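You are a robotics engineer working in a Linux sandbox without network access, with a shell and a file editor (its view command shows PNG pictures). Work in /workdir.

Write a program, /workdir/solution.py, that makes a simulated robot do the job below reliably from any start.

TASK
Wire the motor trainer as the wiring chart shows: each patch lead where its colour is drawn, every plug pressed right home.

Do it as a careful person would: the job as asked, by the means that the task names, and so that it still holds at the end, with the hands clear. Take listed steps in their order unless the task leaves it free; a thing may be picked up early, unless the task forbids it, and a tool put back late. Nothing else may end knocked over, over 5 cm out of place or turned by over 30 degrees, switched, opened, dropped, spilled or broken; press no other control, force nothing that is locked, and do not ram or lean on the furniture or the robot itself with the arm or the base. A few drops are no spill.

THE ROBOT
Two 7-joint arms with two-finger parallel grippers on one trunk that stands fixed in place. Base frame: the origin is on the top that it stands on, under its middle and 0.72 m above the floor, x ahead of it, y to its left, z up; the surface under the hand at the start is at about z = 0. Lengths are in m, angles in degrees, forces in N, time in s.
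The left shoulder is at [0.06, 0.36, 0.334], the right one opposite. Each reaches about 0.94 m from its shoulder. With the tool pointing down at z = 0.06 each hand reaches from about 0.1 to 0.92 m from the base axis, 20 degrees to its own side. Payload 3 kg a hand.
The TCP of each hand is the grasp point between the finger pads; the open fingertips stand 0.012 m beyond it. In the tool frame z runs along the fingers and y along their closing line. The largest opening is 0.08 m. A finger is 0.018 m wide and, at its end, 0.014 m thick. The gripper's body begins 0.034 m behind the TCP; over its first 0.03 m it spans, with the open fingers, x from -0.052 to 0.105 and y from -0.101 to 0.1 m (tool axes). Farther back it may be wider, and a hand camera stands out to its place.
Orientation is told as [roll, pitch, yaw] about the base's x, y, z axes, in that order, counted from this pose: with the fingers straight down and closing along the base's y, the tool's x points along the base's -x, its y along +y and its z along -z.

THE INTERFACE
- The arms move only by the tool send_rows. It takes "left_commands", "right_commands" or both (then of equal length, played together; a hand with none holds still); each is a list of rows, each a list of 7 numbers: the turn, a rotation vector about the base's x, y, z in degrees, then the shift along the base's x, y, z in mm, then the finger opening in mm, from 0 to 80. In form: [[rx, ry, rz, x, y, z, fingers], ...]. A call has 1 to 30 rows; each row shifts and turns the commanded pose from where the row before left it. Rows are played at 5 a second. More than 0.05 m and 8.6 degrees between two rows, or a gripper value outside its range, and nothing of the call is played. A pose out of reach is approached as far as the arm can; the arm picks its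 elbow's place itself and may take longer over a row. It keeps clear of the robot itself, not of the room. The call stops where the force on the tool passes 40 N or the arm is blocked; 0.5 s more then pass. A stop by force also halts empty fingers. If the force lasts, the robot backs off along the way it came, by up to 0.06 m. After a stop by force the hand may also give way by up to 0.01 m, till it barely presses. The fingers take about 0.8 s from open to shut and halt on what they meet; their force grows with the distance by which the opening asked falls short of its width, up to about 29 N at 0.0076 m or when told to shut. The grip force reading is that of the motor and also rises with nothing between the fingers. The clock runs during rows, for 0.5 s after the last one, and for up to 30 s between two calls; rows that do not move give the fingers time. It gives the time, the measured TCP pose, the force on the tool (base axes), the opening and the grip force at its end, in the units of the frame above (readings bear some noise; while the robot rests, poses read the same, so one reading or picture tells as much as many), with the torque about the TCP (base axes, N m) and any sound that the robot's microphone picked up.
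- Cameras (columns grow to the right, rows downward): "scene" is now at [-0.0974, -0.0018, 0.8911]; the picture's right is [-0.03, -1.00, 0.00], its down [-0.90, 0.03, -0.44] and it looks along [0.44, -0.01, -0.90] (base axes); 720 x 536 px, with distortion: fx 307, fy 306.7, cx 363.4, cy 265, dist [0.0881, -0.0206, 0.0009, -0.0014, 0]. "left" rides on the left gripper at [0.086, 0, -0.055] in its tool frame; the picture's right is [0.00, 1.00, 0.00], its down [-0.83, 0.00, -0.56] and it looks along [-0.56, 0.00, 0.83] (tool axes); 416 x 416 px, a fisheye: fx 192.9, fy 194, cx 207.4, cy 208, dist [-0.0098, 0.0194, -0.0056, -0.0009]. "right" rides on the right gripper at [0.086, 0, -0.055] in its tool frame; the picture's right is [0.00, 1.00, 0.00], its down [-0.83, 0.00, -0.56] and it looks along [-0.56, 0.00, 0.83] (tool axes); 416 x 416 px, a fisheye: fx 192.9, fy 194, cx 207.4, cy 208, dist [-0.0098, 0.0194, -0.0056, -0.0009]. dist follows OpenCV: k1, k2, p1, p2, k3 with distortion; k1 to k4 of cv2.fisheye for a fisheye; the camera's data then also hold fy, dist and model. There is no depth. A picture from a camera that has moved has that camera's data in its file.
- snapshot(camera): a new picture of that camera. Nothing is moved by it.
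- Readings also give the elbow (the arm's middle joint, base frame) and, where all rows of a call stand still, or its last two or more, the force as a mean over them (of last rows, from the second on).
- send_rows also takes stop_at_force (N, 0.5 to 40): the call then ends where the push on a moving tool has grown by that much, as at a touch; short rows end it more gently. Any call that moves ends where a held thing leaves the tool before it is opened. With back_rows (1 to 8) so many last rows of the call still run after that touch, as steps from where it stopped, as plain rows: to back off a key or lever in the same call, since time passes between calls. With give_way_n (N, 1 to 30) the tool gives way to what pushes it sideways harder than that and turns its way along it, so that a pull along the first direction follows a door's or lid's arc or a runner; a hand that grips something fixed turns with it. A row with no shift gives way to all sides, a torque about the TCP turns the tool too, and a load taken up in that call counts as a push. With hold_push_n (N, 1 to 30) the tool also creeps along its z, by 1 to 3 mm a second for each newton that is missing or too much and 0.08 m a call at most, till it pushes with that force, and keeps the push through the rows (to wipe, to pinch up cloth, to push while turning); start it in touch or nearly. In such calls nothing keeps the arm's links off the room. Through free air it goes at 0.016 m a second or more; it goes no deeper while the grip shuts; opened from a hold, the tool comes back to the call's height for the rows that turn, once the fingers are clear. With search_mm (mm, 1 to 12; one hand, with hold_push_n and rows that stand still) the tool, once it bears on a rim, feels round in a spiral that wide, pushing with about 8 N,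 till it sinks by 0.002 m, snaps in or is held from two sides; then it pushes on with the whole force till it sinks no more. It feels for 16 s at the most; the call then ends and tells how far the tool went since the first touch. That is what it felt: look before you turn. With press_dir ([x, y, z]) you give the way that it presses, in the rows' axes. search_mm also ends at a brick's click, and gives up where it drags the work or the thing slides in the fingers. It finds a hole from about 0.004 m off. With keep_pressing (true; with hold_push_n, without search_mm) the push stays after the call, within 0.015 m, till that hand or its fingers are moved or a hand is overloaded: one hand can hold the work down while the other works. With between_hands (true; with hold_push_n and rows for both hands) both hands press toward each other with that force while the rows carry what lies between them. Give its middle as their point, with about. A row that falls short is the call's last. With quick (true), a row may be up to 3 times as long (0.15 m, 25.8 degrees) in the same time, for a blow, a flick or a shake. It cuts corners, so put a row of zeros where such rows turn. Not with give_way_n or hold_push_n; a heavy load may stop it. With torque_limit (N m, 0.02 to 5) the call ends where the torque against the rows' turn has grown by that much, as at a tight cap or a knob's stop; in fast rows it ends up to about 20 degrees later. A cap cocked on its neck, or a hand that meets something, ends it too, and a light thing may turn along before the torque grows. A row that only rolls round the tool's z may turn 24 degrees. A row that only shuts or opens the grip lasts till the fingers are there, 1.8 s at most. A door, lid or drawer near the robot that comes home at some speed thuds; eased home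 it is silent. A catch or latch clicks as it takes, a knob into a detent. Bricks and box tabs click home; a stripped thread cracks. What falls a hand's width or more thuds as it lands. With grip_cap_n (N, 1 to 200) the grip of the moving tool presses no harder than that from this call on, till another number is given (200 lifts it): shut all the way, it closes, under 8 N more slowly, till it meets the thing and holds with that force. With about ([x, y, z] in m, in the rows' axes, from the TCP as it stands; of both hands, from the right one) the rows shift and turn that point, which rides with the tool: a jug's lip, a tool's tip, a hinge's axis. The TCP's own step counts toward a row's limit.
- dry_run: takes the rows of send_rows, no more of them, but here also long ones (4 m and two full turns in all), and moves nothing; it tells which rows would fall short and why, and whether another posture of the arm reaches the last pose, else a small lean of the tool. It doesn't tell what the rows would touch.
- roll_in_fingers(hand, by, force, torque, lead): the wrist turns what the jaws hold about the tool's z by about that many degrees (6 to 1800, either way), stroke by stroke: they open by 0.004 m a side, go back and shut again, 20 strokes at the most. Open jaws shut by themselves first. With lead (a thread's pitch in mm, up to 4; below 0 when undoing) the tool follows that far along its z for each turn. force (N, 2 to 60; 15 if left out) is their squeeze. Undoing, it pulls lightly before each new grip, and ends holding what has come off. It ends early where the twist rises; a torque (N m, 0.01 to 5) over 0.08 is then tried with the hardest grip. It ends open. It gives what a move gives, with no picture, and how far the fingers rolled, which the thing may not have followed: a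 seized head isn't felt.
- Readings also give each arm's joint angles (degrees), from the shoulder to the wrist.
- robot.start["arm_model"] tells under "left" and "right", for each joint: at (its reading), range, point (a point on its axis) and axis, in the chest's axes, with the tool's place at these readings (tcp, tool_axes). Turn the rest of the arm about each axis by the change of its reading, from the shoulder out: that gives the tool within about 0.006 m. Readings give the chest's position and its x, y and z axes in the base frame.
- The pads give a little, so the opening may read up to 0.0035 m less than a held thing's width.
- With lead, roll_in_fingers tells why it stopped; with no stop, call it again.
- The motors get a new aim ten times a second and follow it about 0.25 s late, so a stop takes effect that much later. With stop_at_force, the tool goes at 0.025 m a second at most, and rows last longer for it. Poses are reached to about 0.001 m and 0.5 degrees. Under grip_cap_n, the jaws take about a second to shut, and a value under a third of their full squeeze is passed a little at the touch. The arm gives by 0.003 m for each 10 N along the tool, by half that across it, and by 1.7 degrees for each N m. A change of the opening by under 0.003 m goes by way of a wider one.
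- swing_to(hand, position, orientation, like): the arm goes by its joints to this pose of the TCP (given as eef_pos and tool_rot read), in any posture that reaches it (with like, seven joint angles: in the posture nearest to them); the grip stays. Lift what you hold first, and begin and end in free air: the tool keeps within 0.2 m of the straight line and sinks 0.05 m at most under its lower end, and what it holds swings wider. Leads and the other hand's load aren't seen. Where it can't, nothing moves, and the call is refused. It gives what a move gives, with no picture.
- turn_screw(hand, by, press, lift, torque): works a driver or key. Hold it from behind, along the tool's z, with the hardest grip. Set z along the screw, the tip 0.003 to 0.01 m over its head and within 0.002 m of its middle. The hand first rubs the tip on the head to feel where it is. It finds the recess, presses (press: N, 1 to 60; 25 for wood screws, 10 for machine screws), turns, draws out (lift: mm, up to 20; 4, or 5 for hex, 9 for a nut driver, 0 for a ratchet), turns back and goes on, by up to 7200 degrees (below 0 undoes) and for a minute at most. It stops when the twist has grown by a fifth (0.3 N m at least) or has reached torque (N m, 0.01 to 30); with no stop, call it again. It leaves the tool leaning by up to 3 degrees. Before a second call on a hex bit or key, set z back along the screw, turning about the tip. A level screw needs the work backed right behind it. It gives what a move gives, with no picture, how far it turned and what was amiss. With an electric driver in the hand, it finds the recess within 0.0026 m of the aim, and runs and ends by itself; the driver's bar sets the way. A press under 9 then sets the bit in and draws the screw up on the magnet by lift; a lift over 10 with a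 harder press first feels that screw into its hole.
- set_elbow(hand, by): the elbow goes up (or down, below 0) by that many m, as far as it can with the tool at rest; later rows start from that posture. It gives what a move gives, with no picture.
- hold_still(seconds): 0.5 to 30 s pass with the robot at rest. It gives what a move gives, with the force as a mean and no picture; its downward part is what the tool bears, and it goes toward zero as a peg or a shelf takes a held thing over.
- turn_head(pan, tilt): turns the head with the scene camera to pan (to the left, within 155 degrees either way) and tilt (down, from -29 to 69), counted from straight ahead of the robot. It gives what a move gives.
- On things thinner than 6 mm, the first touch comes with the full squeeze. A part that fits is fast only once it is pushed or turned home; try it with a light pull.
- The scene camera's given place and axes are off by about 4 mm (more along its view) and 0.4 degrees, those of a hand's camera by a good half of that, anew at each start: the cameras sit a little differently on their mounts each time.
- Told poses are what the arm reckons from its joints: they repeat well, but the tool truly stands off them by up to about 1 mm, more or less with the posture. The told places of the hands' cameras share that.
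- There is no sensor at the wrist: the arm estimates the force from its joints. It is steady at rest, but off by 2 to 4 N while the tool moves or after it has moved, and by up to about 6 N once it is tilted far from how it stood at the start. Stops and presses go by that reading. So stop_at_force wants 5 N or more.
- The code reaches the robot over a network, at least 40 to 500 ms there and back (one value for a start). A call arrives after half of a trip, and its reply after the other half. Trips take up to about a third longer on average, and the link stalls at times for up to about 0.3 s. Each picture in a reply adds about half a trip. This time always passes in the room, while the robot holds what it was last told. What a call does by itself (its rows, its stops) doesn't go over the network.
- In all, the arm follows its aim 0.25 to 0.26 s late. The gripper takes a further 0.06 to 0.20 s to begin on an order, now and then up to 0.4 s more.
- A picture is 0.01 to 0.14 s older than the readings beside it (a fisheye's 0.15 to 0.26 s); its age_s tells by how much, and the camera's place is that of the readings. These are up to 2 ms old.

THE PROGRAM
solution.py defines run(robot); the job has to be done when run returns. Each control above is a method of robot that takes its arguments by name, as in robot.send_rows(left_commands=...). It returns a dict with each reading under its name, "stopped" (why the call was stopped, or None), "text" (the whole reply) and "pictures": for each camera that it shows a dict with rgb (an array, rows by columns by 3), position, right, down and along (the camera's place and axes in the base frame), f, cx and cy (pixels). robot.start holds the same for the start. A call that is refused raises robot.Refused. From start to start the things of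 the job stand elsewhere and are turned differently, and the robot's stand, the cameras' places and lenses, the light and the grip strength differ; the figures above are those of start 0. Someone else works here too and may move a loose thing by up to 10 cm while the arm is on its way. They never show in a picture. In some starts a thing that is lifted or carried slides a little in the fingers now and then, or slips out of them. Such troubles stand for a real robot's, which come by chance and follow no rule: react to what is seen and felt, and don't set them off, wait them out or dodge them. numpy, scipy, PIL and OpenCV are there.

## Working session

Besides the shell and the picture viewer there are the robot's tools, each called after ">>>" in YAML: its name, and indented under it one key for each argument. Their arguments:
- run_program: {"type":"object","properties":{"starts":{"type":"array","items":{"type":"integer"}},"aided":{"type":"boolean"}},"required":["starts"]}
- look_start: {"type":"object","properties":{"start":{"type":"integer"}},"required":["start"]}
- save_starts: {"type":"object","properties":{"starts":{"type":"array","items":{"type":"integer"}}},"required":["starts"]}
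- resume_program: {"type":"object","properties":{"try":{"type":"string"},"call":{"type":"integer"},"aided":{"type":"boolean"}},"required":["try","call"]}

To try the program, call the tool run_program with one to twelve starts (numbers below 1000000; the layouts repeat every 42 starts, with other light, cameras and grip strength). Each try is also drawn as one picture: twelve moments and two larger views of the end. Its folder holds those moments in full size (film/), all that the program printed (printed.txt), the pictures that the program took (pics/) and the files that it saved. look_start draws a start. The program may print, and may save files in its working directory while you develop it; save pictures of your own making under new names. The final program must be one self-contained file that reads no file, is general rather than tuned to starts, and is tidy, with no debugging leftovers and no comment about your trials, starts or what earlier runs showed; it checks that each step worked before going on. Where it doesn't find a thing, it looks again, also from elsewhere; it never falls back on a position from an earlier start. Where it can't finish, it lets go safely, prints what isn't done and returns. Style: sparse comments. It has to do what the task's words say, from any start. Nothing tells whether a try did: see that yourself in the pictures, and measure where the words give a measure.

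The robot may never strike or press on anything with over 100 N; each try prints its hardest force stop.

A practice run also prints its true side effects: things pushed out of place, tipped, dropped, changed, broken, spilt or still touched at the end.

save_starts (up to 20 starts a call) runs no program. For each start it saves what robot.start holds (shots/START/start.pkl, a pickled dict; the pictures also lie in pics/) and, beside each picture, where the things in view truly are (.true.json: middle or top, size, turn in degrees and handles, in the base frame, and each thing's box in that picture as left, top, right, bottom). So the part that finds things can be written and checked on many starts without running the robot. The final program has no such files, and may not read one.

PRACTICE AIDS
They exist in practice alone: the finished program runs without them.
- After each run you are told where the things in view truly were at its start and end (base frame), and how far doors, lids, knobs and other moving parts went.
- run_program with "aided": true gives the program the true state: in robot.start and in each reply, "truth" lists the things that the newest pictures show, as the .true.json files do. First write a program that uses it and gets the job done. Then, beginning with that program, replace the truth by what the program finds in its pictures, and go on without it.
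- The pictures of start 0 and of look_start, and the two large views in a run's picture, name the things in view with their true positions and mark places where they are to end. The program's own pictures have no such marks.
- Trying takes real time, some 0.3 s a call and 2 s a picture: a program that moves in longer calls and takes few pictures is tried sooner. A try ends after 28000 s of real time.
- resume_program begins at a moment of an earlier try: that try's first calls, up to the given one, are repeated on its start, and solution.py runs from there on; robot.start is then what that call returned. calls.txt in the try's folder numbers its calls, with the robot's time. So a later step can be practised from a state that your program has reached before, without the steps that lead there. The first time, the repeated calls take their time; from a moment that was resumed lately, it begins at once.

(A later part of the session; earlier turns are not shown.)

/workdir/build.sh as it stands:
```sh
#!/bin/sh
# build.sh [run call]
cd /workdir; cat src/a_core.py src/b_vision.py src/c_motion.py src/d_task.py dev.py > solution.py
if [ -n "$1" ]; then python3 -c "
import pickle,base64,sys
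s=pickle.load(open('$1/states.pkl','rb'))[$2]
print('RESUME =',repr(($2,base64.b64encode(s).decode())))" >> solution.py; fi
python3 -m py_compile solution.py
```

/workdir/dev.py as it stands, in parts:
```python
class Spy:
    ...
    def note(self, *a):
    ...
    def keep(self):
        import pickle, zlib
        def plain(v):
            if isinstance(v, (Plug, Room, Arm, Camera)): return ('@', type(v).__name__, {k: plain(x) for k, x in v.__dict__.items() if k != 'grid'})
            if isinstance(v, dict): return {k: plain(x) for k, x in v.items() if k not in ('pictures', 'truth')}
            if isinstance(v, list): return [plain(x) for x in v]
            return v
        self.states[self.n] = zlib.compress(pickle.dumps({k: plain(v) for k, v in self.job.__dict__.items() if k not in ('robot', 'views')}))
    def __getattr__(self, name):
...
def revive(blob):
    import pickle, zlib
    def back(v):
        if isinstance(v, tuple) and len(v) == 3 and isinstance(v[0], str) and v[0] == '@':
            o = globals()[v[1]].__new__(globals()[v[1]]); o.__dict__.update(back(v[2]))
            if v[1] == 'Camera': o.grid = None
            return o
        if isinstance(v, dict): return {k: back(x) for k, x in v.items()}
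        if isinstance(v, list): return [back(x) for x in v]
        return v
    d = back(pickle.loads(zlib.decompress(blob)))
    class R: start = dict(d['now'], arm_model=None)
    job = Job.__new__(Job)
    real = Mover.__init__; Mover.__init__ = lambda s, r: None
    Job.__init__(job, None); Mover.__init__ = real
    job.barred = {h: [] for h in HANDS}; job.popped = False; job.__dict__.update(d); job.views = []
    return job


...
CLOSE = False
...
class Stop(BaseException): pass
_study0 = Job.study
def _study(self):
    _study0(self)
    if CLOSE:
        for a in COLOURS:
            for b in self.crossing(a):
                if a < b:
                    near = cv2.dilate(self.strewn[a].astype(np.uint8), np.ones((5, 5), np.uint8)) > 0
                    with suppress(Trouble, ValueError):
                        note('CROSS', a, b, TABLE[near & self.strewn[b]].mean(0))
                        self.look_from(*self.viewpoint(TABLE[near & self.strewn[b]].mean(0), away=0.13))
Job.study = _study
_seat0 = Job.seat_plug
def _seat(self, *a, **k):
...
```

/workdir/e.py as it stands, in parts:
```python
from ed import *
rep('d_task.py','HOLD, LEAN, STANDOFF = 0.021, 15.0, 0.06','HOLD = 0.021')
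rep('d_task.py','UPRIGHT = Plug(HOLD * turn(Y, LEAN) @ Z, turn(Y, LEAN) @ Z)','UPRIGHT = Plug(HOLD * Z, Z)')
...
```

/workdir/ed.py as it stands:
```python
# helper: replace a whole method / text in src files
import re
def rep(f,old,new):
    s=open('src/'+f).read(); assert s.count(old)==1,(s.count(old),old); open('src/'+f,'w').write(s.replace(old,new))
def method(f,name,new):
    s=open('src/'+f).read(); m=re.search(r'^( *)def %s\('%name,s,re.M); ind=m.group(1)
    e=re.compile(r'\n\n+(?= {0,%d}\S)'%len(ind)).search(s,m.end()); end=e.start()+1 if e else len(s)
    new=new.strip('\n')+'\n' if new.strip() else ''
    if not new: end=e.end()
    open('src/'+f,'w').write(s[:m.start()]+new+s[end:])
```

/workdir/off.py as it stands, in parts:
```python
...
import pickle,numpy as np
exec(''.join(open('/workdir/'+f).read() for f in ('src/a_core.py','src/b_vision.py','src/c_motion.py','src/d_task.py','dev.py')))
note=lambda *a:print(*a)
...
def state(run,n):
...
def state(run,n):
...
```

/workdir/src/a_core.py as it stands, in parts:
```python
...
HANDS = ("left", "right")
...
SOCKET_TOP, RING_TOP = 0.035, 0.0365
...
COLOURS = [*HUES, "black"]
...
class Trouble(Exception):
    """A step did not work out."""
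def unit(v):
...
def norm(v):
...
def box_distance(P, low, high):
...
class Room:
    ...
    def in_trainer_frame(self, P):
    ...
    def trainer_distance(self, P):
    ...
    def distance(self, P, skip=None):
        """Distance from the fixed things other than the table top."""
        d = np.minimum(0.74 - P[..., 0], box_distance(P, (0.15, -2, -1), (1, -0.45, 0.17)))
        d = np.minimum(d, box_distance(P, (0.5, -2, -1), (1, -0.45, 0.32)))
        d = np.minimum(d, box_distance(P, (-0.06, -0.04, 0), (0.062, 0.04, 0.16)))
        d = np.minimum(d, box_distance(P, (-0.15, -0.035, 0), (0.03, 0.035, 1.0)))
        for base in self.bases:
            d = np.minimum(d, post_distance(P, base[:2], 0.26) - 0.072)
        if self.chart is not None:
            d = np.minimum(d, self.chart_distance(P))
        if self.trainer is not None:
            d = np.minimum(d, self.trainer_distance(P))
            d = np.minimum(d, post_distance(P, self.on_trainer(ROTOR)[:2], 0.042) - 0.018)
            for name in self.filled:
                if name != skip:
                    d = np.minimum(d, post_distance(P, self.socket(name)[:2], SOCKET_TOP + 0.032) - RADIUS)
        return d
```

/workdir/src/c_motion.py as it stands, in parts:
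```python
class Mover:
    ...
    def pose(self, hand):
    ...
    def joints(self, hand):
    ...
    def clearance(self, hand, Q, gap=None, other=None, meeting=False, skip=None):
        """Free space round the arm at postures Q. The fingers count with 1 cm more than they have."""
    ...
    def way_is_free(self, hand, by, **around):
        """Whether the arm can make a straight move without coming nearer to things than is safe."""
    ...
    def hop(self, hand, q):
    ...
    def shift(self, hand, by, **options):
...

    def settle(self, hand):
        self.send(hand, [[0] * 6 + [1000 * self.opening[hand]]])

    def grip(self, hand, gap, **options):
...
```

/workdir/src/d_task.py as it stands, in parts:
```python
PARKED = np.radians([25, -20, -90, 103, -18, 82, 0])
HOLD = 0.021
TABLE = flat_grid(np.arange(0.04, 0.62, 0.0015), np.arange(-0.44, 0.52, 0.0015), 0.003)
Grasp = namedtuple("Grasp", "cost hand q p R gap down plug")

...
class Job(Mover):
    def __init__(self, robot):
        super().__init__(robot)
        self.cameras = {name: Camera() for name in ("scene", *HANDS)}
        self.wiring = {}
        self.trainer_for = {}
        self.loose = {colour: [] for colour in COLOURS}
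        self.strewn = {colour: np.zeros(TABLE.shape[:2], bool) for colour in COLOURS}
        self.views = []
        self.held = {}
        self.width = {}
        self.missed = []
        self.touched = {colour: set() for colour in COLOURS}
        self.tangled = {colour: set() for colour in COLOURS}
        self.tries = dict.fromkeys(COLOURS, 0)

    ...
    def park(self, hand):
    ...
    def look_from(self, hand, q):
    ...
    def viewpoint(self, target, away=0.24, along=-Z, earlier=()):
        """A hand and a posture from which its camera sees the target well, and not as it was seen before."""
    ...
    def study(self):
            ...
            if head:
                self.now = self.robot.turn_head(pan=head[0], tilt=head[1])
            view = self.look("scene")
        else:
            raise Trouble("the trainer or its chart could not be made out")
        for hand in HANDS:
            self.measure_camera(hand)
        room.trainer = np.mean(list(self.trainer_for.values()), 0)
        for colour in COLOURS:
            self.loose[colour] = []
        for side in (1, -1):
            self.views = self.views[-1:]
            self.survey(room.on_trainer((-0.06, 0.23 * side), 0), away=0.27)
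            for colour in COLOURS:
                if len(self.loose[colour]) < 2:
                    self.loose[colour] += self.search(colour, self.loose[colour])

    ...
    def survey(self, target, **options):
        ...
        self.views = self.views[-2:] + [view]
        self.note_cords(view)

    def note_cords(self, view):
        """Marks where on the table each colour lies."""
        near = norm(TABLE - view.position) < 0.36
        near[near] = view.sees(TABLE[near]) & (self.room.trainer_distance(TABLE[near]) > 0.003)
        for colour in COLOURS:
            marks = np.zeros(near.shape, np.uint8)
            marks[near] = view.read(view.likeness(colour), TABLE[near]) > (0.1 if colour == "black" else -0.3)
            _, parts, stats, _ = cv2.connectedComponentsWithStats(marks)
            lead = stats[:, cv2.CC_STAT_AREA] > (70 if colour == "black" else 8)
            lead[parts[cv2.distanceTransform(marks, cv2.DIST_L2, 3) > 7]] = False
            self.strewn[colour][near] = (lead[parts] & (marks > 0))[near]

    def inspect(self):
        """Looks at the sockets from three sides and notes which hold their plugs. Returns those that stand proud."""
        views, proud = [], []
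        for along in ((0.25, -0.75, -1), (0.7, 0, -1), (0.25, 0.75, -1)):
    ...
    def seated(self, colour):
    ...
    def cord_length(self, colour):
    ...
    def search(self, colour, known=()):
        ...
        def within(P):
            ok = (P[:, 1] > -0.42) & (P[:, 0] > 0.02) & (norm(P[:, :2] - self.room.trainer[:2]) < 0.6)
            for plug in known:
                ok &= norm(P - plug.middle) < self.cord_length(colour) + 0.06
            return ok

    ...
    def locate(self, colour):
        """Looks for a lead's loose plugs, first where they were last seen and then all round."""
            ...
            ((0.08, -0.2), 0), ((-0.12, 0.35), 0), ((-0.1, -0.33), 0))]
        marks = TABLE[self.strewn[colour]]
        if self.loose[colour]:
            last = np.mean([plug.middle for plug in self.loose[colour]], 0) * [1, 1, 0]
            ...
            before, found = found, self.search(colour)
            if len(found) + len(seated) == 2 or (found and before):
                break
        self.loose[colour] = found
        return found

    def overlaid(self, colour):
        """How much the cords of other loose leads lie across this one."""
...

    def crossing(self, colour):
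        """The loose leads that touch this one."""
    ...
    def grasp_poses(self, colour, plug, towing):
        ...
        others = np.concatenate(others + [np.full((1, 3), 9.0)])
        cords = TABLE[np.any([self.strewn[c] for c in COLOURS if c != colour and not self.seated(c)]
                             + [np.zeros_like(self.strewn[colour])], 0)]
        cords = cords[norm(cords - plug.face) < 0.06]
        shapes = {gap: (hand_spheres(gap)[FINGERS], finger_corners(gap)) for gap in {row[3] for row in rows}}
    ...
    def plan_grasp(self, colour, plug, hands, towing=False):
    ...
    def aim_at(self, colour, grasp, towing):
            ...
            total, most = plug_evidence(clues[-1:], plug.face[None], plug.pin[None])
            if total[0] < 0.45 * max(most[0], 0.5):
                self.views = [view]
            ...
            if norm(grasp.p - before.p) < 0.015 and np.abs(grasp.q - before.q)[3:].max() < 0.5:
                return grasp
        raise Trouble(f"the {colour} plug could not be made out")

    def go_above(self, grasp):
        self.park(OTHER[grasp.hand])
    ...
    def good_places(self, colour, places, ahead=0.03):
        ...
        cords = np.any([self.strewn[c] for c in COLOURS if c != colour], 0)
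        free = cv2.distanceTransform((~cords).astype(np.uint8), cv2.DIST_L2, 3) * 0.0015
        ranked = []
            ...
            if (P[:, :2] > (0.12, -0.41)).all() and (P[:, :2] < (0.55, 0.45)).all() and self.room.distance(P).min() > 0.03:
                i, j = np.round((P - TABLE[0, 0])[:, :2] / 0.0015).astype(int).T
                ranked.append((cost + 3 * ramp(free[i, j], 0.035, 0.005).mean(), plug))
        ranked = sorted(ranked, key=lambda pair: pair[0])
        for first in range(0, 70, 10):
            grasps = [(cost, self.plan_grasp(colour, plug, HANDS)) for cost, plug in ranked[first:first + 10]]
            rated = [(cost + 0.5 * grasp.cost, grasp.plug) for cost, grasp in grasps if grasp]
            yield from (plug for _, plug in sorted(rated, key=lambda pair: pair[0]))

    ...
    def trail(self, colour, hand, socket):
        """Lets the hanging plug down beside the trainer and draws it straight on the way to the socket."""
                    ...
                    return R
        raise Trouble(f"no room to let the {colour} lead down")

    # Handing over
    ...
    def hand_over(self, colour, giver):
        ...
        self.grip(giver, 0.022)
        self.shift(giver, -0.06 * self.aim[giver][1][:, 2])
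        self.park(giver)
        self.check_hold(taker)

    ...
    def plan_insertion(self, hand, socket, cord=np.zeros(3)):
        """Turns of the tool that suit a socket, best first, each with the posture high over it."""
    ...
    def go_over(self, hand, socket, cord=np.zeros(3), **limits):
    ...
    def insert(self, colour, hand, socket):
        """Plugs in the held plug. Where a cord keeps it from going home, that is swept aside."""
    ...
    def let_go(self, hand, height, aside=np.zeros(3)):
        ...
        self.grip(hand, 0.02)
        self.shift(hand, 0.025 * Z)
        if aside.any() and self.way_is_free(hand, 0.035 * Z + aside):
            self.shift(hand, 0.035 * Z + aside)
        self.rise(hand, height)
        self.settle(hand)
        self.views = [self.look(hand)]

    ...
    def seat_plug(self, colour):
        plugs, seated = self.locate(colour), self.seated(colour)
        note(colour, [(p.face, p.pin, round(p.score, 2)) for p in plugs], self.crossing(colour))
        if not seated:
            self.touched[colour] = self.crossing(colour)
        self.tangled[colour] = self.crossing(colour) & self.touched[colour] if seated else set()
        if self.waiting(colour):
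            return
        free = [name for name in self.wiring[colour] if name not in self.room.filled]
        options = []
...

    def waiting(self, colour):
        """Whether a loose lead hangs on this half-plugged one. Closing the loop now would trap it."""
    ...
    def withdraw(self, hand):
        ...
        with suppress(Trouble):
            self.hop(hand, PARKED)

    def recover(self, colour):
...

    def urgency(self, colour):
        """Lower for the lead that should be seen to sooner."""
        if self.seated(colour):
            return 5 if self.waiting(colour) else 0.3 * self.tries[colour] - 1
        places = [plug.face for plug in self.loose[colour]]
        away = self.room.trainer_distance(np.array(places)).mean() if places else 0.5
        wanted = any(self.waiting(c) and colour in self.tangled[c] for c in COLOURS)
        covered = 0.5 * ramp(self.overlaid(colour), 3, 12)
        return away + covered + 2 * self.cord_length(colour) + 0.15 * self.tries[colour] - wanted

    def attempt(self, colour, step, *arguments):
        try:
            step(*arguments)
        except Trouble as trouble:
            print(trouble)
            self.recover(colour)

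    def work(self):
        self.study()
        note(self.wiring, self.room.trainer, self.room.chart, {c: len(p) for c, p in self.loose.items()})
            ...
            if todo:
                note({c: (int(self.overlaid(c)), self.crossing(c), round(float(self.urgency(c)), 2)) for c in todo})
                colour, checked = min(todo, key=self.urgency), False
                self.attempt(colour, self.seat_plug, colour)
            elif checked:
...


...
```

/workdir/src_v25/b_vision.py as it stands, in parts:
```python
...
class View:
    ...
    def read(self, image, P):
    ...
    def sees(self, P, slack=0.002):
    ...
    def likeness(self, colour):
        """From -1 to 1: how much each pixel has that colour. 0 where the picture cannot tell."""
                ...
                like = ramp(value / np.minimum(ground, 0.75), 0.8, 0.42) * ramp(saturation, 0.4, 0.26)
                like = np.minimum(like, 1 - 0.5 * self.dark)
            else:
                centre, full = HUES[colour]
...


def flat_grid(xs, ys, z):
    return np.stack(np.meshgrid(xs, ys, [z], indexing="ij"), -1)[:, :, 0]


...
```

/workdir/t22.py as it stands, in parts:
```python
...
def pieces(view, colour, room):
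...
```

View /workdir/v/a.png

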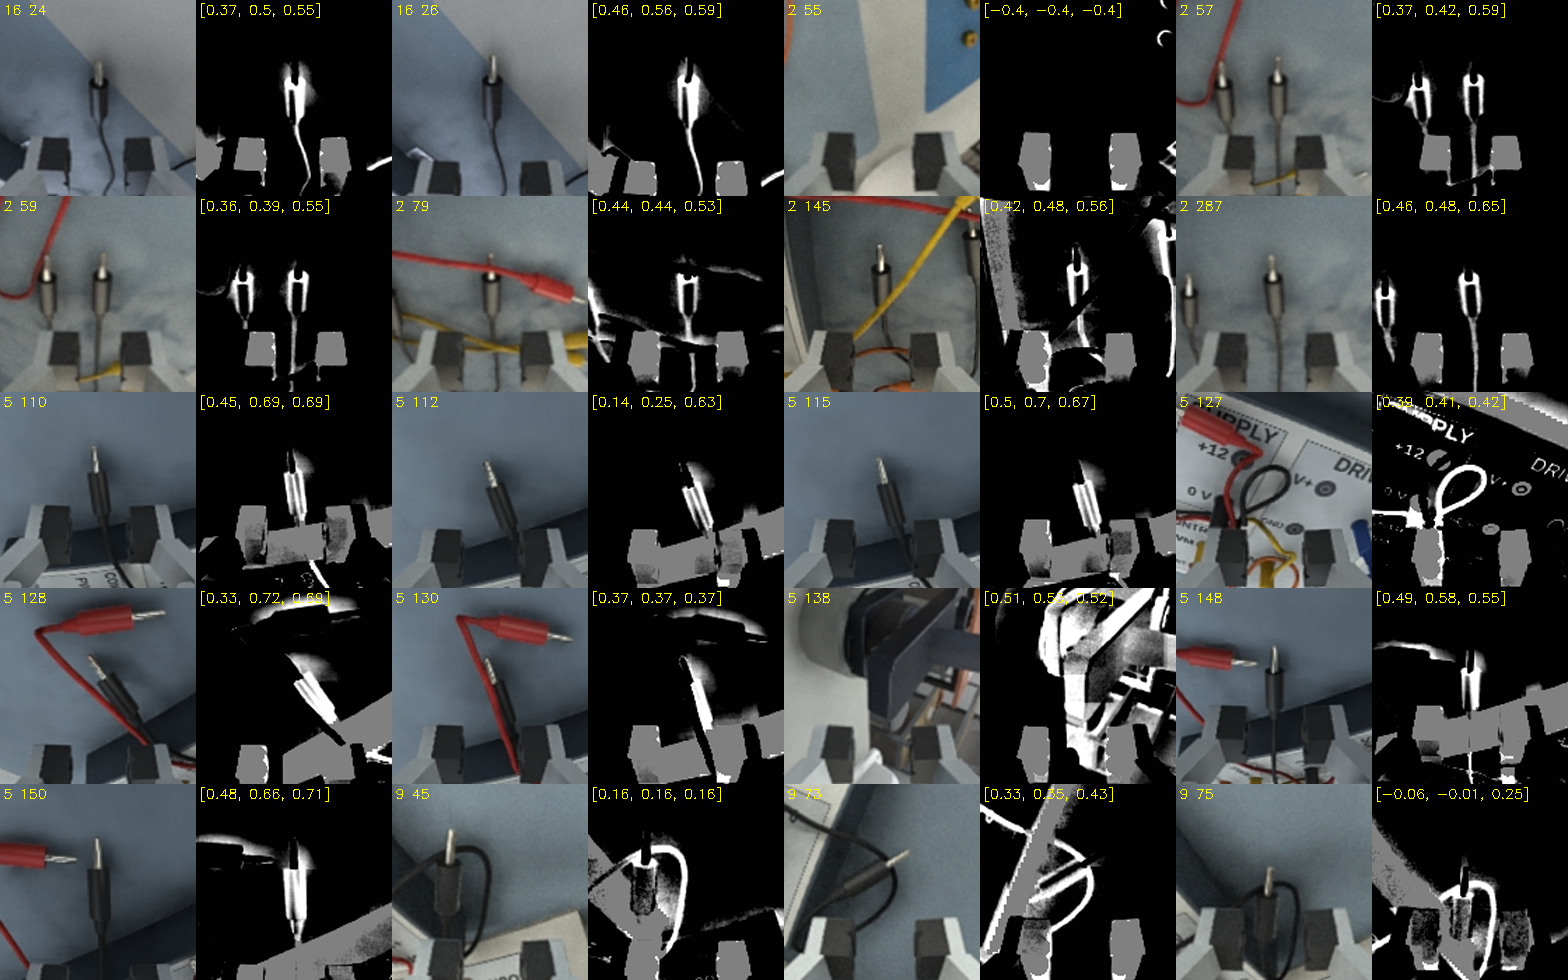

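```bash
cd /workdir && for s in 0 2 3 4 5 9 12 14 16 18 22 27; do echo "== $s: $(grep -c TROUBLE runs/025_start$s/trace.txt)"; awk '/=====/{c=$NF} /TROUBLE/{split(prev,a," "); sub(/ [0-9]*s [0-9]*r\] TROUBLE/,"]"); print c, $0, "<", a[4]} !/TROUBLE/{prev=$0}' runs/025_start$s/trace.txt | head -9 | cut -c1-110; done
```

```text
== 0: 2
blue [116] no room to take the blue plug < snap
blue [131] no room to take the blue plug < snap
== 2: 51
 [41] no place to look from < CROSS
 [47] no place to look from < CROSS
green [133] the green plug was missed < pick>grip
green [152] the green plug was missed < pick>grip
green [176] the green lead cannot be taken anywhere < snap
green [196] the green lead cannot be taken anywhere < snap
green [213] the fingers met something beside the green plug < pick>line
green [231] the green plug was missed < pick>grip
blue [296] the held plug does not reach the trainer < insert>feel_home>line
== 3: 33
 [38] no place to look from < CROSS
blue [512] the held plug does not reach the trainer < insert>feel_home>line
blue [540] the right arm did not get where it was sent < hand_over>swing><genexpr>
blue [542] the right arm did not get where it was sent < recover>put_down>swing><genexpr>
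blue [545] the right arm did not get where it was sent < recover>withdraw>rise>line
blue [682] the fingers met something beside the blue plug < pick>line
blue [698] the fingers met something beside the blue plug < pick>line
blue [742] the fingers met something beside the blue plug < pick>line
blue [757] no room to take the blue plug < snap
== 4: 6
yellow [220] the yellow plug could not be made out < snap
yellow [243] the yellow plug could not be made out < snap
yellow [259] the yellow plug was missed < pick>grip
orange [454] no room to take the orange plug < snap
orange [510] no room to take the orange plug < snap
orange [527] the orange plug was missed < pick>grip
== 5: 12
yellow [429] the held plug does not reach the trainer < insert>feel_home>line
black [615] the fingers met something beside the black plug < drag_by_cord>pick>line
black [637] the black lead cannot be taken anywhere < snap
black [659] the black plug was missed < drag_by_cord>pick>grip
black [692] the black plug was missed < drag_by_cord>pick>grip
black [828] the black plug is not where it was < snap
black [839] the black plug is not where it was < snap
black [853] the black plug is not where it was < snap
black [926] the black plug is not where it was < snap
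== 9: 5
black [291] the black plug is not where it was < snap
black [524] the black plug is not where it was < snap
black [535] the black plug is not where it was < snap
yellow [664] no free way for the left arm < REFUSED
yellow [665] no free way for the left arm < REFUSED
== 12: 0
== 14: 11
green [314] the green plug was not taken over < hand_over>grip
green [345] the fingers met something beside the green plug < pick>line
green [364] the fingers met something beside the green plug < pick>line
green [467] the hands met something < hand_over>line
yellow [717] the left arm did not get where it was sent < insert>let_go>line
yellow [718] the left arm did not get where it was sent < recover>withdraw>line
yellow [743] the yellow lead cannot be taken anywhere < snap
yellow [752] the left arm did not get where it was sent < locate>survey>swing><genexpr>
yellow [773] no room to take the yellow plug < snap
== 16: 3
black [127] no room to take the black plug < snap
black [329] the fingers met something beside the black plug < pick>line
green [388] no room to take the green plug < snap
== 18: 12
yellow [232] the held plug does not reach the trainer < insert>feel_home>line
yellow [408] the held plug does not reach the trainer < insert>feel_home>line
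yellow [417] the left arm did not get where it was sent < recover>withdraw>line
yellow [418] the left arm did not get where it was sent < recover>withdraw>rise>line
yellow [752] the yellow lead cannot be taken anywhere < snap
yellow [776] the yellow lead cannot be taken anywhere < snap
yellow [799] the yellow lead cannot be taken anywhere < snap
yellow [819] the yellow lead cannot be taken anywhere < snap
yellow [843] the yellow lead cannot be taken anywhere < snap
== 22: 0
== 27: 57
black [58] the fingers met something beside the black plug < pick>line
green [139] the green plug could not be made out < snap
yellow [175] no room to let the yellow lead down < hand_over>park>swing><genexpr>
yellow [383] no room to take the yellow plug < snap
red [577] no room to take the red plug < snap
red [716] the left arm did not get where it was sent < plug_anew>insert>sweep>through
red [741] the fingers met something beside the red plug < pick>line
red [774] no free way for the right arm < REFUSED
red [776] no free way for the right arm < REFUSED
```

```bash
cd /workdir && cp -r src src_v26 && python3 - <<'E'
from ed import *
# room
rep('a_core.py', '''        d = np.minimum(0.74 - P[..., 0], box_distance(P, (0.15, -2, -1), (1, -0.45, 0.17)))
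        d = np.minimum(d, box_distance(P, (0.5, -2, -1), (1, -0.45, 0.32)))
''', '''        bench = P - (0.33, 0.1, 0) if self.trainer is None else self.in_trainer_frame(P)
        d = np.minimum(0.355 - bench[..., 0], box_distance(bench, (-0.215, -2, -1), (1, -0.47, 0.17)))
        d = np.minimum(d, box_distance(bench, (0.135, -2, -1), (1, -0.47, 0.32)))
''')
rep('a_core.py', '''"""Distance from the fixed things other than the table top."""''',
    '''"""Distance from the wall, the next workplace, the robot's column and bases, and the work itself."""''')
# black sheen
rep('b_vision.py', '''                like = np.minimum(like, 1 - 0.5 * self.dark)
''', '''                sheen = 2 * int(0.6 / max(self.position[2], 0.13)) + 1
                like = cv2.morphologyEx(like, cv2.MORPH_CLOSE, cv2.getStructuringElement(cv2.MORPH_ELLIPSE, (sheen, sheen)))
                like = np.minimum(like, 1 - 0.5 * self.dark)
''')
rep('b_vision.py', '''def flat_grid(''', '''def pieces_by(view, colour, other):
    """Into how many pieces a lead is cut where it meets another in a close picture."""
    parts = {}
    for name in (colour, other):
        like = np.where((view.depth > 0.07) & (view.printed == 0), view.likeness(name), -1)
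        labels = cv2.connectedComponents((like > 0.1).astype(np.uint8))[1]
        core = cv2.erode((like > 0.5).astype(np.uint8), np.ones((2, 2), np.uint8))
        parts[name] = labels * (np.bincount(labels.ravel(), core.ravel()) > 12)[labels]
    near = cv2.dilate((parts[other] > 0).astype(np.uint8), np.ones((7, 7), np.uint8)) > 0
    count = np.count_nonzero(np.unique(parts[colour][near]))
    return min(count, 1.5) if colour == "black" else count  # shadows pass for black


def flat_grid(''')
f='d_task.py'
rep(f, '''        self.touched = {colour: set() for colour in COLOURS}
        self.tangled = {colour: set() for colour in COLOURS}
''', '')
rep(f, '''        self.strewn = {colour: np.zeros(TABLE.shape[:2], bool) for colour in COLOURS}
''', '''        self.ground = flat_grid(np.arange(0.04, 0.62, CELL), np.arange(-0.44, 0.52, CELL), 0.003)
        self.strewn = {colour: np.zeros(self.ground.shape[:2], bool) for colour in COLOURS}
''')
rep(f, '''TABLE = flat_grid(np.arange(0.04, 0.62, 0.0015), np.arange(-0.44, 0.52, 0.0015), 0.003)
''', '''CELL = 0.0015
''')
rep(f, '''        for colour in COLOURS:
            self.loose[colour] = []
        for side''', '''        self.ground[room.trainer_distance(self.ground) < 0, 2] += SOCKET_TOP
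        for side''')
method(f, 'note_cords', '''
    def note_cords(self, view):
        """Marks where each colour lies. Black cannot be told from the trainer's print and dark sides."""
        near = norm(self.ground - view.position) < 0.36
        near[near] = view.sees(self.ground[near], 0.004)
        for colour in COLOURS:
            marks = np.zeros(near.shape, np.uint8)
            marks[near] = view.read(view.likeness(colour), self.ground[near]) > (0.1 if colour == "black" else -0.3)
            if colour == "black":
                marks[self.room.trainer_distance(self.ground) < 0.012] = 0
            _, parts, stats, _ = cv2.connectedComponentsWithStats(marks)
            lead = stats[:, cv2.CC_STAT_AREA] > (70 if colour == "black" else 8)
            lead[parts[cv2.distanceTransform(marks, cv2.DIST_L2, 3) > 7]] = False
            self.strewn[colour][near] = (lead[parts] & (marks > 0))[near]
''')
rep(f, '''            ok = (P[:, 1] > -0.42) & (P[:, 0] > 0.02) & (norm(P[:, :2] - self.room.trainer[:2]) < 0.6)
''', '''            away = self.room.trainer_distance(P)
            ok = (self.room.in_trainer_frame(P)[:, 1] > -0.44) & (away < np.where(P[:, 2] < 0.03, 0.45, 0.09))
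''')
rep(f, '''        marks = TABLE[self.strewn[colour]]
        if self.loose''', '''        marks = self.ground[self.strewn[colour]]
        if self.loose''')
rep(f, '''            if len(found) + len(seated) == 2 or (found and before):
                break
''', '''            if any(norm(a.middle - b.middle) < 0.015 for a, b in product(found, before)):
                break
''')
method(f, 'overlaid', '')
method(f, 'crossing', '''
    def lies_on(self, upper, lower):
        """Looks closely at where two leads meet, if they do. The lower one shows in more pieces."""
        near = cv2.dilate(self.strewn[lower].astype(np.uint8), np.ones((7, 7), np.uint8)) > 0
        contact = self.ground[near & self.strewn[upper]]
        if len(contact) > 2:
            with suppress(Trouble):
                middle = contact[norm(contact - contact.mean(0)).argmin()]
                view = self.look_from(*self.viewpoint(middle, away=0.14))
                note("CROSS", upper, pieces_by(view, upper, lower), lower, pieces_by(view, lower, upper))
                return pieces_by(view, lower, upper) > pieces_by(view, upper, lower)
        return False
''')
rep(f, '''        cords = TABLE[np.any([self.strewn[c] for c in COLOURS if c != colour and not self.seated(c)]
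                             + [np.zeros_like(self.strewn[colour])], 0)]
''', '''        cords = self.ground[np.any([self.strewn[c] & (c != colour and not self.seated(c)) for c in COLOURS], 0)]
''')
rep(f, '''                return grasp
        raise Trouble(f"the {colour} plug could not be made out")
''', '''                return grasp
        self.go_above(grasp)
        return grasp
''')
rep(f, "if total[0] < 0.45 * max(most[0], 0.5):", "if total[0] < (0.3 if colour == \"black\" else 0.45) * max(most[0], 0.5):")
rep(f, '''        marks = TABLE[self.strewn[colour]]
        target =''', '''        marks = self.ground[self.strewn[colour]]
        target =''')
rep(f, "cv2.DIST_L2, 3) * 0.0015", "cv2.DIST_L2, 3) * CELL")
rep(f, "np.round((P - TABLE[0, 0])[:, :2] / 0.0015)", "np.round((P - self.ground[0, 0])[:, :2] / CELL)")
rep(f, '''        plugs, seated = self.locate(colour), self.seated(colour)
        note(colour, [(p.face, p.pin, round(p.score, 2)) for p in plugs], self.crossing(colour))
        if not seated:
            self.touched[colour] = self.crossing(colour)
        self.tangled[colour] = self.crossing(colour) & self.touched[colour] if seated else set()
        if self.waiting(colour):
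            return
''', '''        plugs, seated = self.loose[colour], self.seated(colour)
        note(colour, [(p.face, p.pin, round(p.score, 2)) for p in plugs])
''')
method(f, 'waiting', '')
method(f, 'urgency', '''
    def urgency(self, colour):
        """Lower for the lead that should be seen to sooner."""
        if self.seated(colour):
            return 0.3 * self.tries[colour] - 1
        places = [plug.face for plug in self.loose[colour]]
        away = self.room.trainer_distance(np.array(places)).mean() if places else 0.5
        return away + 2 * self.cord_length(colour) + 0.15 * self.tries[colour]

    def choose(self, todo):
        """Locates the most urgent lead or, where others lie across it, the uppermost of them."""
        colour, passed = min(todo, key=self.urgency), []
        while colour:
            passed.append(colour)
            self.locate(colour)
            others = [c for c in todo if c not in passed and self.tries[c] < 6]
            colour = next((c for c in others if self.lies_on(c, colour)), None)
        return passed[-1]
''')
rep(f, '''                note({c: (int(self.overlaid(c)), self.crossing(c), round(float(self.urgency(c)), 2)) for c in todo})
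                colour, checked = min(todo, key=self.urgency), False
''', '''                colour, checked = self.choose(todo), False
''')
rep('../dev.py', '''_study0 = Job.study
def _study(self):
    _study0(self)
    if CLOSE:
        for a in COLOURS:
            for b in self.crossing(a):
                if a < b:
                    near = cv2.dilate(self.strewn[a].astype(np.uint8), np.ones((5, 5), np.uint8)) > 0
                    with suppress(Trouble, ValueError):
                        note('CROSS', a, b, TABLE[near & self.strewn[b]].mean(0))
                        self.look_from(*self.viewpoint(TABLE[near & self.strewn[b]].mean(0), away=0.13))
Job.study = _study
''', '')
rep('../dev.py', "if k not in ('robot', 'views')", "if k not in ('robot', 'views', 'ground')")
rep('../dev.py', "job.views = []\n", "job.views = []\n    if job.room.trainer is not None: job.ground[job.room.trainer_distance(job.ground) < 0, 2] += SOCKET_TOP\n")
E
grep -n TABLE src/*.py; sh tr.sh runs/025_start14 700 722 200; sh tr.sh runs/025_start3 500 546 200
```

```text
[701 1142s] insert>trail>swing><genexpr> l [0.4661, 0.3358, 0.4401] [0, -15, 15] F [0.6, -2.6, -0.2] gap 0.0112 
[702 1149s] insert>trail>through l [0.3366, 0.1116, 0.126] [0, -15, 15] F [0.5, 0.0, 0.8] gap 0.0112 
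[703 1150s] insert>trail>through l [0.3285, 0.0973, 0.1371] [0, -15, 15] F [-1.1, 0.8, -1.3] gap 0.0112 
[704 1151s] insert>feel_home>line l [0.3273, 0.0983, 0.0856] [0, -15, 15] F [-1.3, 0.0, 1.8] gap 0.0112 
[705 1151s] snap 88 left insert>feel_home
[706 1152s] insert>feel_home>line l [0.3143, 0.0934, 0.086] [0, -15, 15] F [-1.6, 1.1, -0.3] gap 0.0112 
[707 1155s] insert>feel_home>line l [0.3144, 0.0936, 0.0711] [0, -15, 15] F [-1.1, -0.4, 0.7] gap 0.0112 the force on the tool changed by as much as was asked; the 
[708 1156s] insert>feel_home>line l [0.3142, 0.0937, 0.0785] [0, -15, 15] F [-0.1, 0.5, -1.0] gap 0.0112 
[709 1157s] insert>feel_home>line l [0.3403, 0.0929, 0.0843] [0, -15, 15] F [-1.0, -0.7, 0.3] gap 0.0112 
[710 1160s] insert>feel_home>line l [0.3402, 0.093, 0.0709] [0, -15, 15] F [0.0, -0.7, 2.0] gap 0.0112 the force on the tool changed by as much as was asked; the 
[711 1160s] insert>feel_home>line l [0.34, 0.0928, 0.0792] [0, -15, 15] F [-0.2, 0.6, -0.6] gap 0.0112 
[711 1160s] felt [-0.0009 -0.0011]
[712 1161s] insert>press>line l [0.3269, 0.0982, 0.0773] [0, -15, 15] F [0.7, 1.5, 1.5] gap 0.0112 
[713 1163s] insert>press>line l [0.3273, 0.098, 0.0706] [0, -15, 15] F [0.6, -0.7, 2.5] gap 0.0112 the force on the tool changed by as much as was asked; the c
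[713 1163s] short [-0. 0.0002  0.0157] False
[714 1168s] insert>press l [0.3295, 0.0981, 0.0551] [0, -16, 15] F [0.4, -0.2, 1.2] gap 0.0112 heard: snap it sank and bears again, or is held from two sides; the comm
[714 1168s] short [0.0022 0.0003 0.0002] True
[715 1169s] insert>let_go>grip l [0.3294, 0.0983, 0.0554] [0, -16, 15] F [0.4, 1.9, 1.6] gap 0.0198 
[716 1170s] insert>let_go>line l [0.3294, 0.0987, 0.0787] [0, -16, 15] F [-0.3, 1.7, -6.0] gap 0.0198 
[717 1171s] insert>let_go>line l [0.3043, 0.0955, 0.0989] [1, -16, 15] F [14.2, 3.7, -23.1] gap 0.0198 
[717 1171s] TROUBLE the left arm did not get where it was sent
[718 1172s] recover>withdraw>line l [0.2884, 0.0866, 0.156] [0, -16, 15] F [0.6, 0.0, -0.5] gap 0.0202 heard: pop 
[718 1172s] TROUBLE the left arm did not get where it was sent
[719 1174s] recover>withdraw>rise>line l [0.2881, 0.087, 0.2596] [0, -16, 15] F [0.3, 0.7, -1.7] gap 0.0202 
[722 1182s] inspect>swing><genexpr> l [0.3857, 0.265, 0.2508] [-33, -1, 3] F [1.0, -0.1, 1.0] gap 0.0202 
[500 878s] insert>sweep>through l [0.4025, -0.0049, 0.0743] [0, -15, -151] F [-1.9, -1.5, -0.5] gap 0.0108 
[501 878s] snap 65 left insert
[502 879s] insert>press>line l [0.4025, -0.005, 0.0757] [0, -15, -151] F [-2.7, -1.2, -0.5] gap 0.0108 
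[503 881s] insert>press>line l [0.4025, -0.005, 0.0689] [0, -15, -151] F [-0.9, -1.4, 0.1] gap 0.0108 the force on the tool changed by as much as was asked; the c
[503 881s] short [-0.0009 -0.0013  0.0125] False
[504 898s] insert>press l [0.408, -0.0048, 0.0574] [0, -15, -150] F [-0.7, 2.3, 7.1] gap 0.0108 
[504 898s] short [ 0.0046 -0.0011  0.001 ] False
[505 900s] insert>press>line l [0.4105, -0.0052, 0.0512] [0, -15, -150] F [-1.5, -0.4, 2.7] gap 0.0108 the force on the tool changed by as much as was asked; the c
[505 900s] short [ 0.0071 -0.0015 -0.0052] False
[506 901s] insert>press>pull>line l [0.4125, -0.0059, 0.0751] [0, -15, -150] F [-1.4, -1.7, -0.7] gap 0.0108 
[507 903s] insert>rise>line l [0.4118, -0.0058, 0.1486] [0, -15, -150] F [-1.3, -1.7, -0.1] gap 0.0108 
[508 908s] insert>go_over>swing><genexpr> l [0.4032, -0.0033, 0.1358] [0, -15, 15] F [-2.4, -0.5, -0.5] gap 0.0108 
[509 910s] insert>feel_home>line l [0.4034, -0.004, 0.0849] [0, -15, 15] F [-3.1, -1.1, -1.3] gap 0.0108 
[510 910s] snap 66 left insert>feel_home
[511 911s] insert>feel_home>line l [0.4004, 0.0097, 0.0852] [0, -15, 15] F [-2.1, -0.6, -0.4] gap 0.0108 
[512 915s] insert>feel_home>line l [0.4013, 0.0096, 0.0632] [0, -15, 15] F [-2.2, -2.1, 0.9] gap 0.0108 
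[512 915s] TROUBLE the held plug does not reach the trainer
[513 918s] recover>put_down>swing><genexpr> l [0.3523, -0.0187, 0.1119] [10, 0, 1] F [-1.2, -2.5, -0.3] gap 0.0108 
[514 920s] recover>put_down>swing><genexpr> l [0.2084, -0.0207, 0.1205] [0, 30, -29] F [-0.6, -2.1, 0.4] gap 0.0108 
[515 921s] recover>put_down>line l [0.2082, -0.0211, 0.0458] [0, 30, -29] F [-1.2, -2.2, 0.1] gap 0.0108 
[516 923s] recover>put_down>line l [0.2084, -0.0208, 0.0361] [0, 30, -29] F [-1.0, -0.5, 2.3] gap 0.0108 the force on the tool changed by as much as was asked; the c
[517 924s] recover>put_down>let_go>grip l [0.2084, -0.0208, 0.036] [0, 30, -29] F [-1.3, -0.5, 0.5] gap 0.0198 
[518 925s] recover>put_down>let_go>line l [0.2082, -0.0202, 0.061] [0, 30, -28] F [-2.1, -2.1, -1.4] gap 0.0198 
[519 926s] recover>put_down>let_go>rise>line l [0.2079, -0.0209, 0.1406] [0, 30, -29] F [-1.6, -1.4, 0.0] gap 0.0198 
[521 927s] snap 67 left recover>put_down>let_go
[522 928s] recover>withdraw>line l [0.2301, -0.0323, 0.1837] [0, 30, -29] F [-2.3, -1.7, -0.9] gap 0.0198 
[523 930s] recover>withdraw>rise>line l [0.2299, -0.0327, 0.2598] [0, 30, -29] F [-1.2, -0.3, 0.1] gap 0.0198 
[525 936s] ===== blue
[526 938s] locate>survey>swing><genexpr> r [0.2568, -0.8124, 0.3476] [4, -1, -44] F [3.0, -0.1, 2.7] gap 0.0223 
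[527 941s] locate>survey>swing><genexpr> r [0.3748, -0.177, 0.2741] [1, 3, 1] F [-1.4, -1.2, 1.9] gap 0.0223 
[528 942s] locate>survey>swing><genexpr> r [0.2718, -0.0021, 0.1735] [-1, 8, 13] F [1.5, -1.9, 1.3] gap 0.0223 
[530 944s] snap 68 right locate>survey
[530 944s] blue [(([ 0.2373, -0.0257,  0.0057]), ([ 0.9274, -0.3741,  0.0027]), 0.72)] set()
[530 944s] cost 2.386388539236374 A
[531 946s] aim_at>go_above>grip r [0.2719, -0.0023, 0.1735] [-1, 8, 13] F [1.5, -1.2, 2.0] gap 0.0155 
[532 948s] aim_at>go_above>swing><genexpr> r [0.2474, -0.0299, 0.0761] [0, 12, 158] F [-0.6, 0.0, 1.5] gap 0.0155 
[534 949s] snap 69 right aim_at
[535 951s] pick>line r [0.2462, -0.0284, 0.0405] [0, 16, 160] F [1.1, -0.2, 0.6] gap 0.0155 
[536 952s] pick>line r [0.2475, -0.0295, 0.0195] [0, 16, 160] F [-0.7, -0.2, 4.4] gap 0.0155 
[537 954s] pick>grip r [0.2475, -0.0289, 0.0197] [0, 16, 160] F [-0.2, -0.5, 6.2] gap 0.0022 
[538 955s] pick>line r [0.2447, -0.0285, 0.0587] [0, 16, 160] F [0.7, 0.4, 2.0] gap 0.0022 
[539 956s] pick>rise>line r [0.2445, -0.0279, 0.1101] [0, 16, 160] F [-0.7, -1.1, 0.7] gap 0.0022 
[540 959s] hand_over>swing><genexpr> r [0.4337, -0.16, 0.1734] [8, -28, 88] F [-9.9, 10.9, -11.0] gap 0.0022 
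[540 959s] TROUBLE the right arm did not get where it was sent
[541 964s] recover>put_down>swing><genexpr> r [0.3747, -0.1544, 0.1191] [2, 5, 115] F [1.6, -0.8, 1.2] gap 0.0018 
[542 965s] recover>put_down>swing><genexpr> r [0.4246, -0.1799, 0.1176] [0, 11, 125] F [-14.6, 18.4, -4.5] gap 0.0018 
[542 965s] TROUBLE the right arm did not get where it was sent
[543 968s] recover>withdraw>grip r [0.4205, -0.1723, 0.1155] [0, 10, 125] F [-3.8, 6.6, -0.4] gap 0.0097 
[544 969s] recover>withdraw>line r [0.4177, -0.1716, 0.1623] [0, 11, 124] F [-17.6, 25.4, -18.7] gap 0.0094 
[545 970s] recover>withdraw>rise>line r [0.4188, -0.1733, 0.1646] [0, 11, 125] F [0.9, -2.2, 1.4] gap 0.0097 the force on the tool passed its limit at 40 N (the reading
[545 970s] TROUBLE the right arm did not get where it was sent
[546 972s] recover>withdraw>rise>line r [0.4178, -0.1735, 0.2903] [0, 11, 125] F [1.0, -0.6, 0.8] gap 0.0097 
```

```bash
cd /workdir && python3 - <<'E'
from ed import *
f='c_motion.py'
method(f,'rise','''
    def rise(self, hand, height, gently=False):
        """Goes straight up to a height, or as near to it as the arm can."""
        for by in np.arange(height - self.aim[hand][0][2], 0.005, -0.04):
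            if self.way_is_free(hand, by * Z):
                return self.ease(hand, by * Z) if gently else self.shift(hand, by * Z, step=0.03)
''')
rep(f,'''    def settle(self''','''    def ease(self, hand, by):
        """Draws an empty hand away slowly. If a cord holds it back, the fingers open as far as there is room."""
        if self.shift(hand, by, stop_at_force=14):
            self.aim[hand] = self.pose(hand)
            roomy = [gap for gap in (0.079, 0.05, 0.035) if self.clearance(hand, self.joints(hand)[None], gap)[0] > 0.004]
            self.grip(hand, max(roomy + [self.opening[hand]]))
            raise Trouble(f"something holds the {hand} hand back")

    def settle(self''')
f='d_task.py'
rep(f,'''        self.shift(giver, -0.06 * self.aim[giver][1][:, 2])
''','''        self.ease(giver, -0.06 * self.aim[giver][1][:, 2])
''')
rep(f,'''        self.shift(hand, 0.025 * Z)
        if aside.any() and self.way_is_free(hand, 0.035 * Z + aside):
            self.shift(hand, 0.035 * Z + aside)
        self.rise(hand, height)
''','''        self.ease(hand, 0.025 * Z)
        if aside.any() and self.way_is_free(hand, 0.035 * Z + aside):
            self.ease(hand, 0.035 * Z + aside)
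        self.rise(hand, height, gently=True)
''')
rep(f,'''                with suppress(Trouble):
                    self.shift(hand, 0.05 * unit(way))
                break
        for height in (0.26, 0.33, 0.4):
            with suppress(Trouble):
                self.rise(hand, height)
                return self.park(hand)
        with suppress(Trouble):
            self.shift(hand, Z * max(0.4 - self.pose(hand)[0][2], 0))
''','''                with suppress(Trouble):
                    self.ease(hand, 0.05 * unit(way))
                    break
        for height in (0.3, 0.35, 0.4):
            with suppress(Trouble):
                self.rise(hand, height, gently=True)
                self.grip(hand, 0.079)
                return self.park(hand)
        with suppress(Trouble):
            self.ease(hand, Z * max(0.4 - self.pose(hand)[0][2], 0))
''')
rep(f,'''        with suppress(Trouble):
            self.hop(hand, PARKED)
''','''            self.hop(hand, PARKED)
''')
rep(f,'''        for first in range(0, 70, 10):
            grasps = [(cost, self.plan_grasp(colour, plug, HANDS)) for cost, plug in ranked[first:first + 10]]
            rated = [(cost + 0.5 * grasp.cost, grasp.plug) for cost, grasp in grasps if grasp]
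''','''        for first in range(0, 100, 20):
            grasps = [(cost, self.plan_grasp(colour, plug, HANDS)) for cost, plug in ranked[first:first + 20]]
            rated = [(cost + grasp.cost, grasp.plug) for cost, grasp in grasps if grasp]
''')
E
cat > /tmp/a.py <<'E'
import sys; sys.path.insert(0,'/workdir')
from off import *
import time
j=state('runs/025_start27',175)
print(j.held.keys(), j.room.trainer, j.room.filled, j.room.chart)
h=list(j.held)[0]
for sock in ('PWM','IN'):
  for hand in HANDS: print(sock,hand,len(j.plan_insertion(hand,sock)))
gp=j.good_places
def spy(c,places,ahead=0.03):
    print(len(places),'places')
    for p in gp(c,places,ahead): print('  place',p.face,p.pin); yield p
j.good_places=spy
class Done(Exception): pass
def sw(*a,**k): raise Done
j.swing=sw
for sock in ('PWM','IN'):
    t=time.time()
    try: j.trail('yellow',h,sock)
    except Done: print('ok',sock)
    except Trouble as e: print(e)
    print(time.time()-t)
E
python3 /tmp/a.py; sh tr.sh runs/025_start27 150 176 200 | grep -e cost -e yellow
```

```text
dict_keys(['left']) [ 0.3135  0.0705 -0.0529] {} [0.4741 0.1644 3.6889]
PWM left 0
PWM right 6
IN left 6
IN right 6
57 places
  place [0.3826 0.3301 0.0055] [0.5   0.866 0.   ]
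  place [0.3494 0.3456 0.0055] [0.342  0.9397 0.    ]
  place [0.3563 0.3644 0.0055] [0.342  0.9397 0.    ]
  place [0.3426 0.3268 0.0055] [0.342  0.9397 0.    ]
  place [0.3726 0.3128 0.0055] [0.5   0.866 0.   ]
  place [0.3175 0.3748 0.0055] [0.1736 0.9848 0.    ]
  place [0.3926 0.3474 0.0055] [0.5   0.866 0.   ]
  place [0.3106 0.3354 0.0055] [0.1736 0.9848 0.    ]
  place [0.2776 0.3382 0.0055] [0. 1. 0.]
  place [0.3141 0.3551 0.0055] [0.1736 0.9848 0.    ]
  place [ 0.1626 -0.0509  0.0055] [-0.5   -0.866  0.   ]
no room to let the yellow lead down
1.3087162971496582
62 places
  place [0.3565 0.3083 0.0055] [0.342  0.9397 0.    ]
  place [0.2778 0.3221 0.0055] [0. 1. 0.]
  place [0.3178 0.3186 0.0055] [0.1736 0.9848 0.    ]
  place [ 0.2778 -0.1379  0.0055] [-0. -1.  0.]
ok IN
1.2965245246887207
[175 274s] TROUBLE no room to let the yellow lead down
```

```bash
cd /workdir && python3 - <<'E'
from ed import *
f='d_task.py'
rep(f,'''            self.ease(hand, Z * max(0.4 - self.pose(hand)[0][2], 0))
''','''            self.shift(hand, Z * max(0.42 - self.pose(hand)[0][2], 0), stop_at_force=35)
''')
rep(f,'''        raise Trouble(f"no room to let the {colour} lead down")
''','''        return self.go_over(hand, socket, floor=0.12)
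''')
E
./build.sh; python3 -m pyflakes solution.py 2>/dev/null | head
```

```text
(no output)
```

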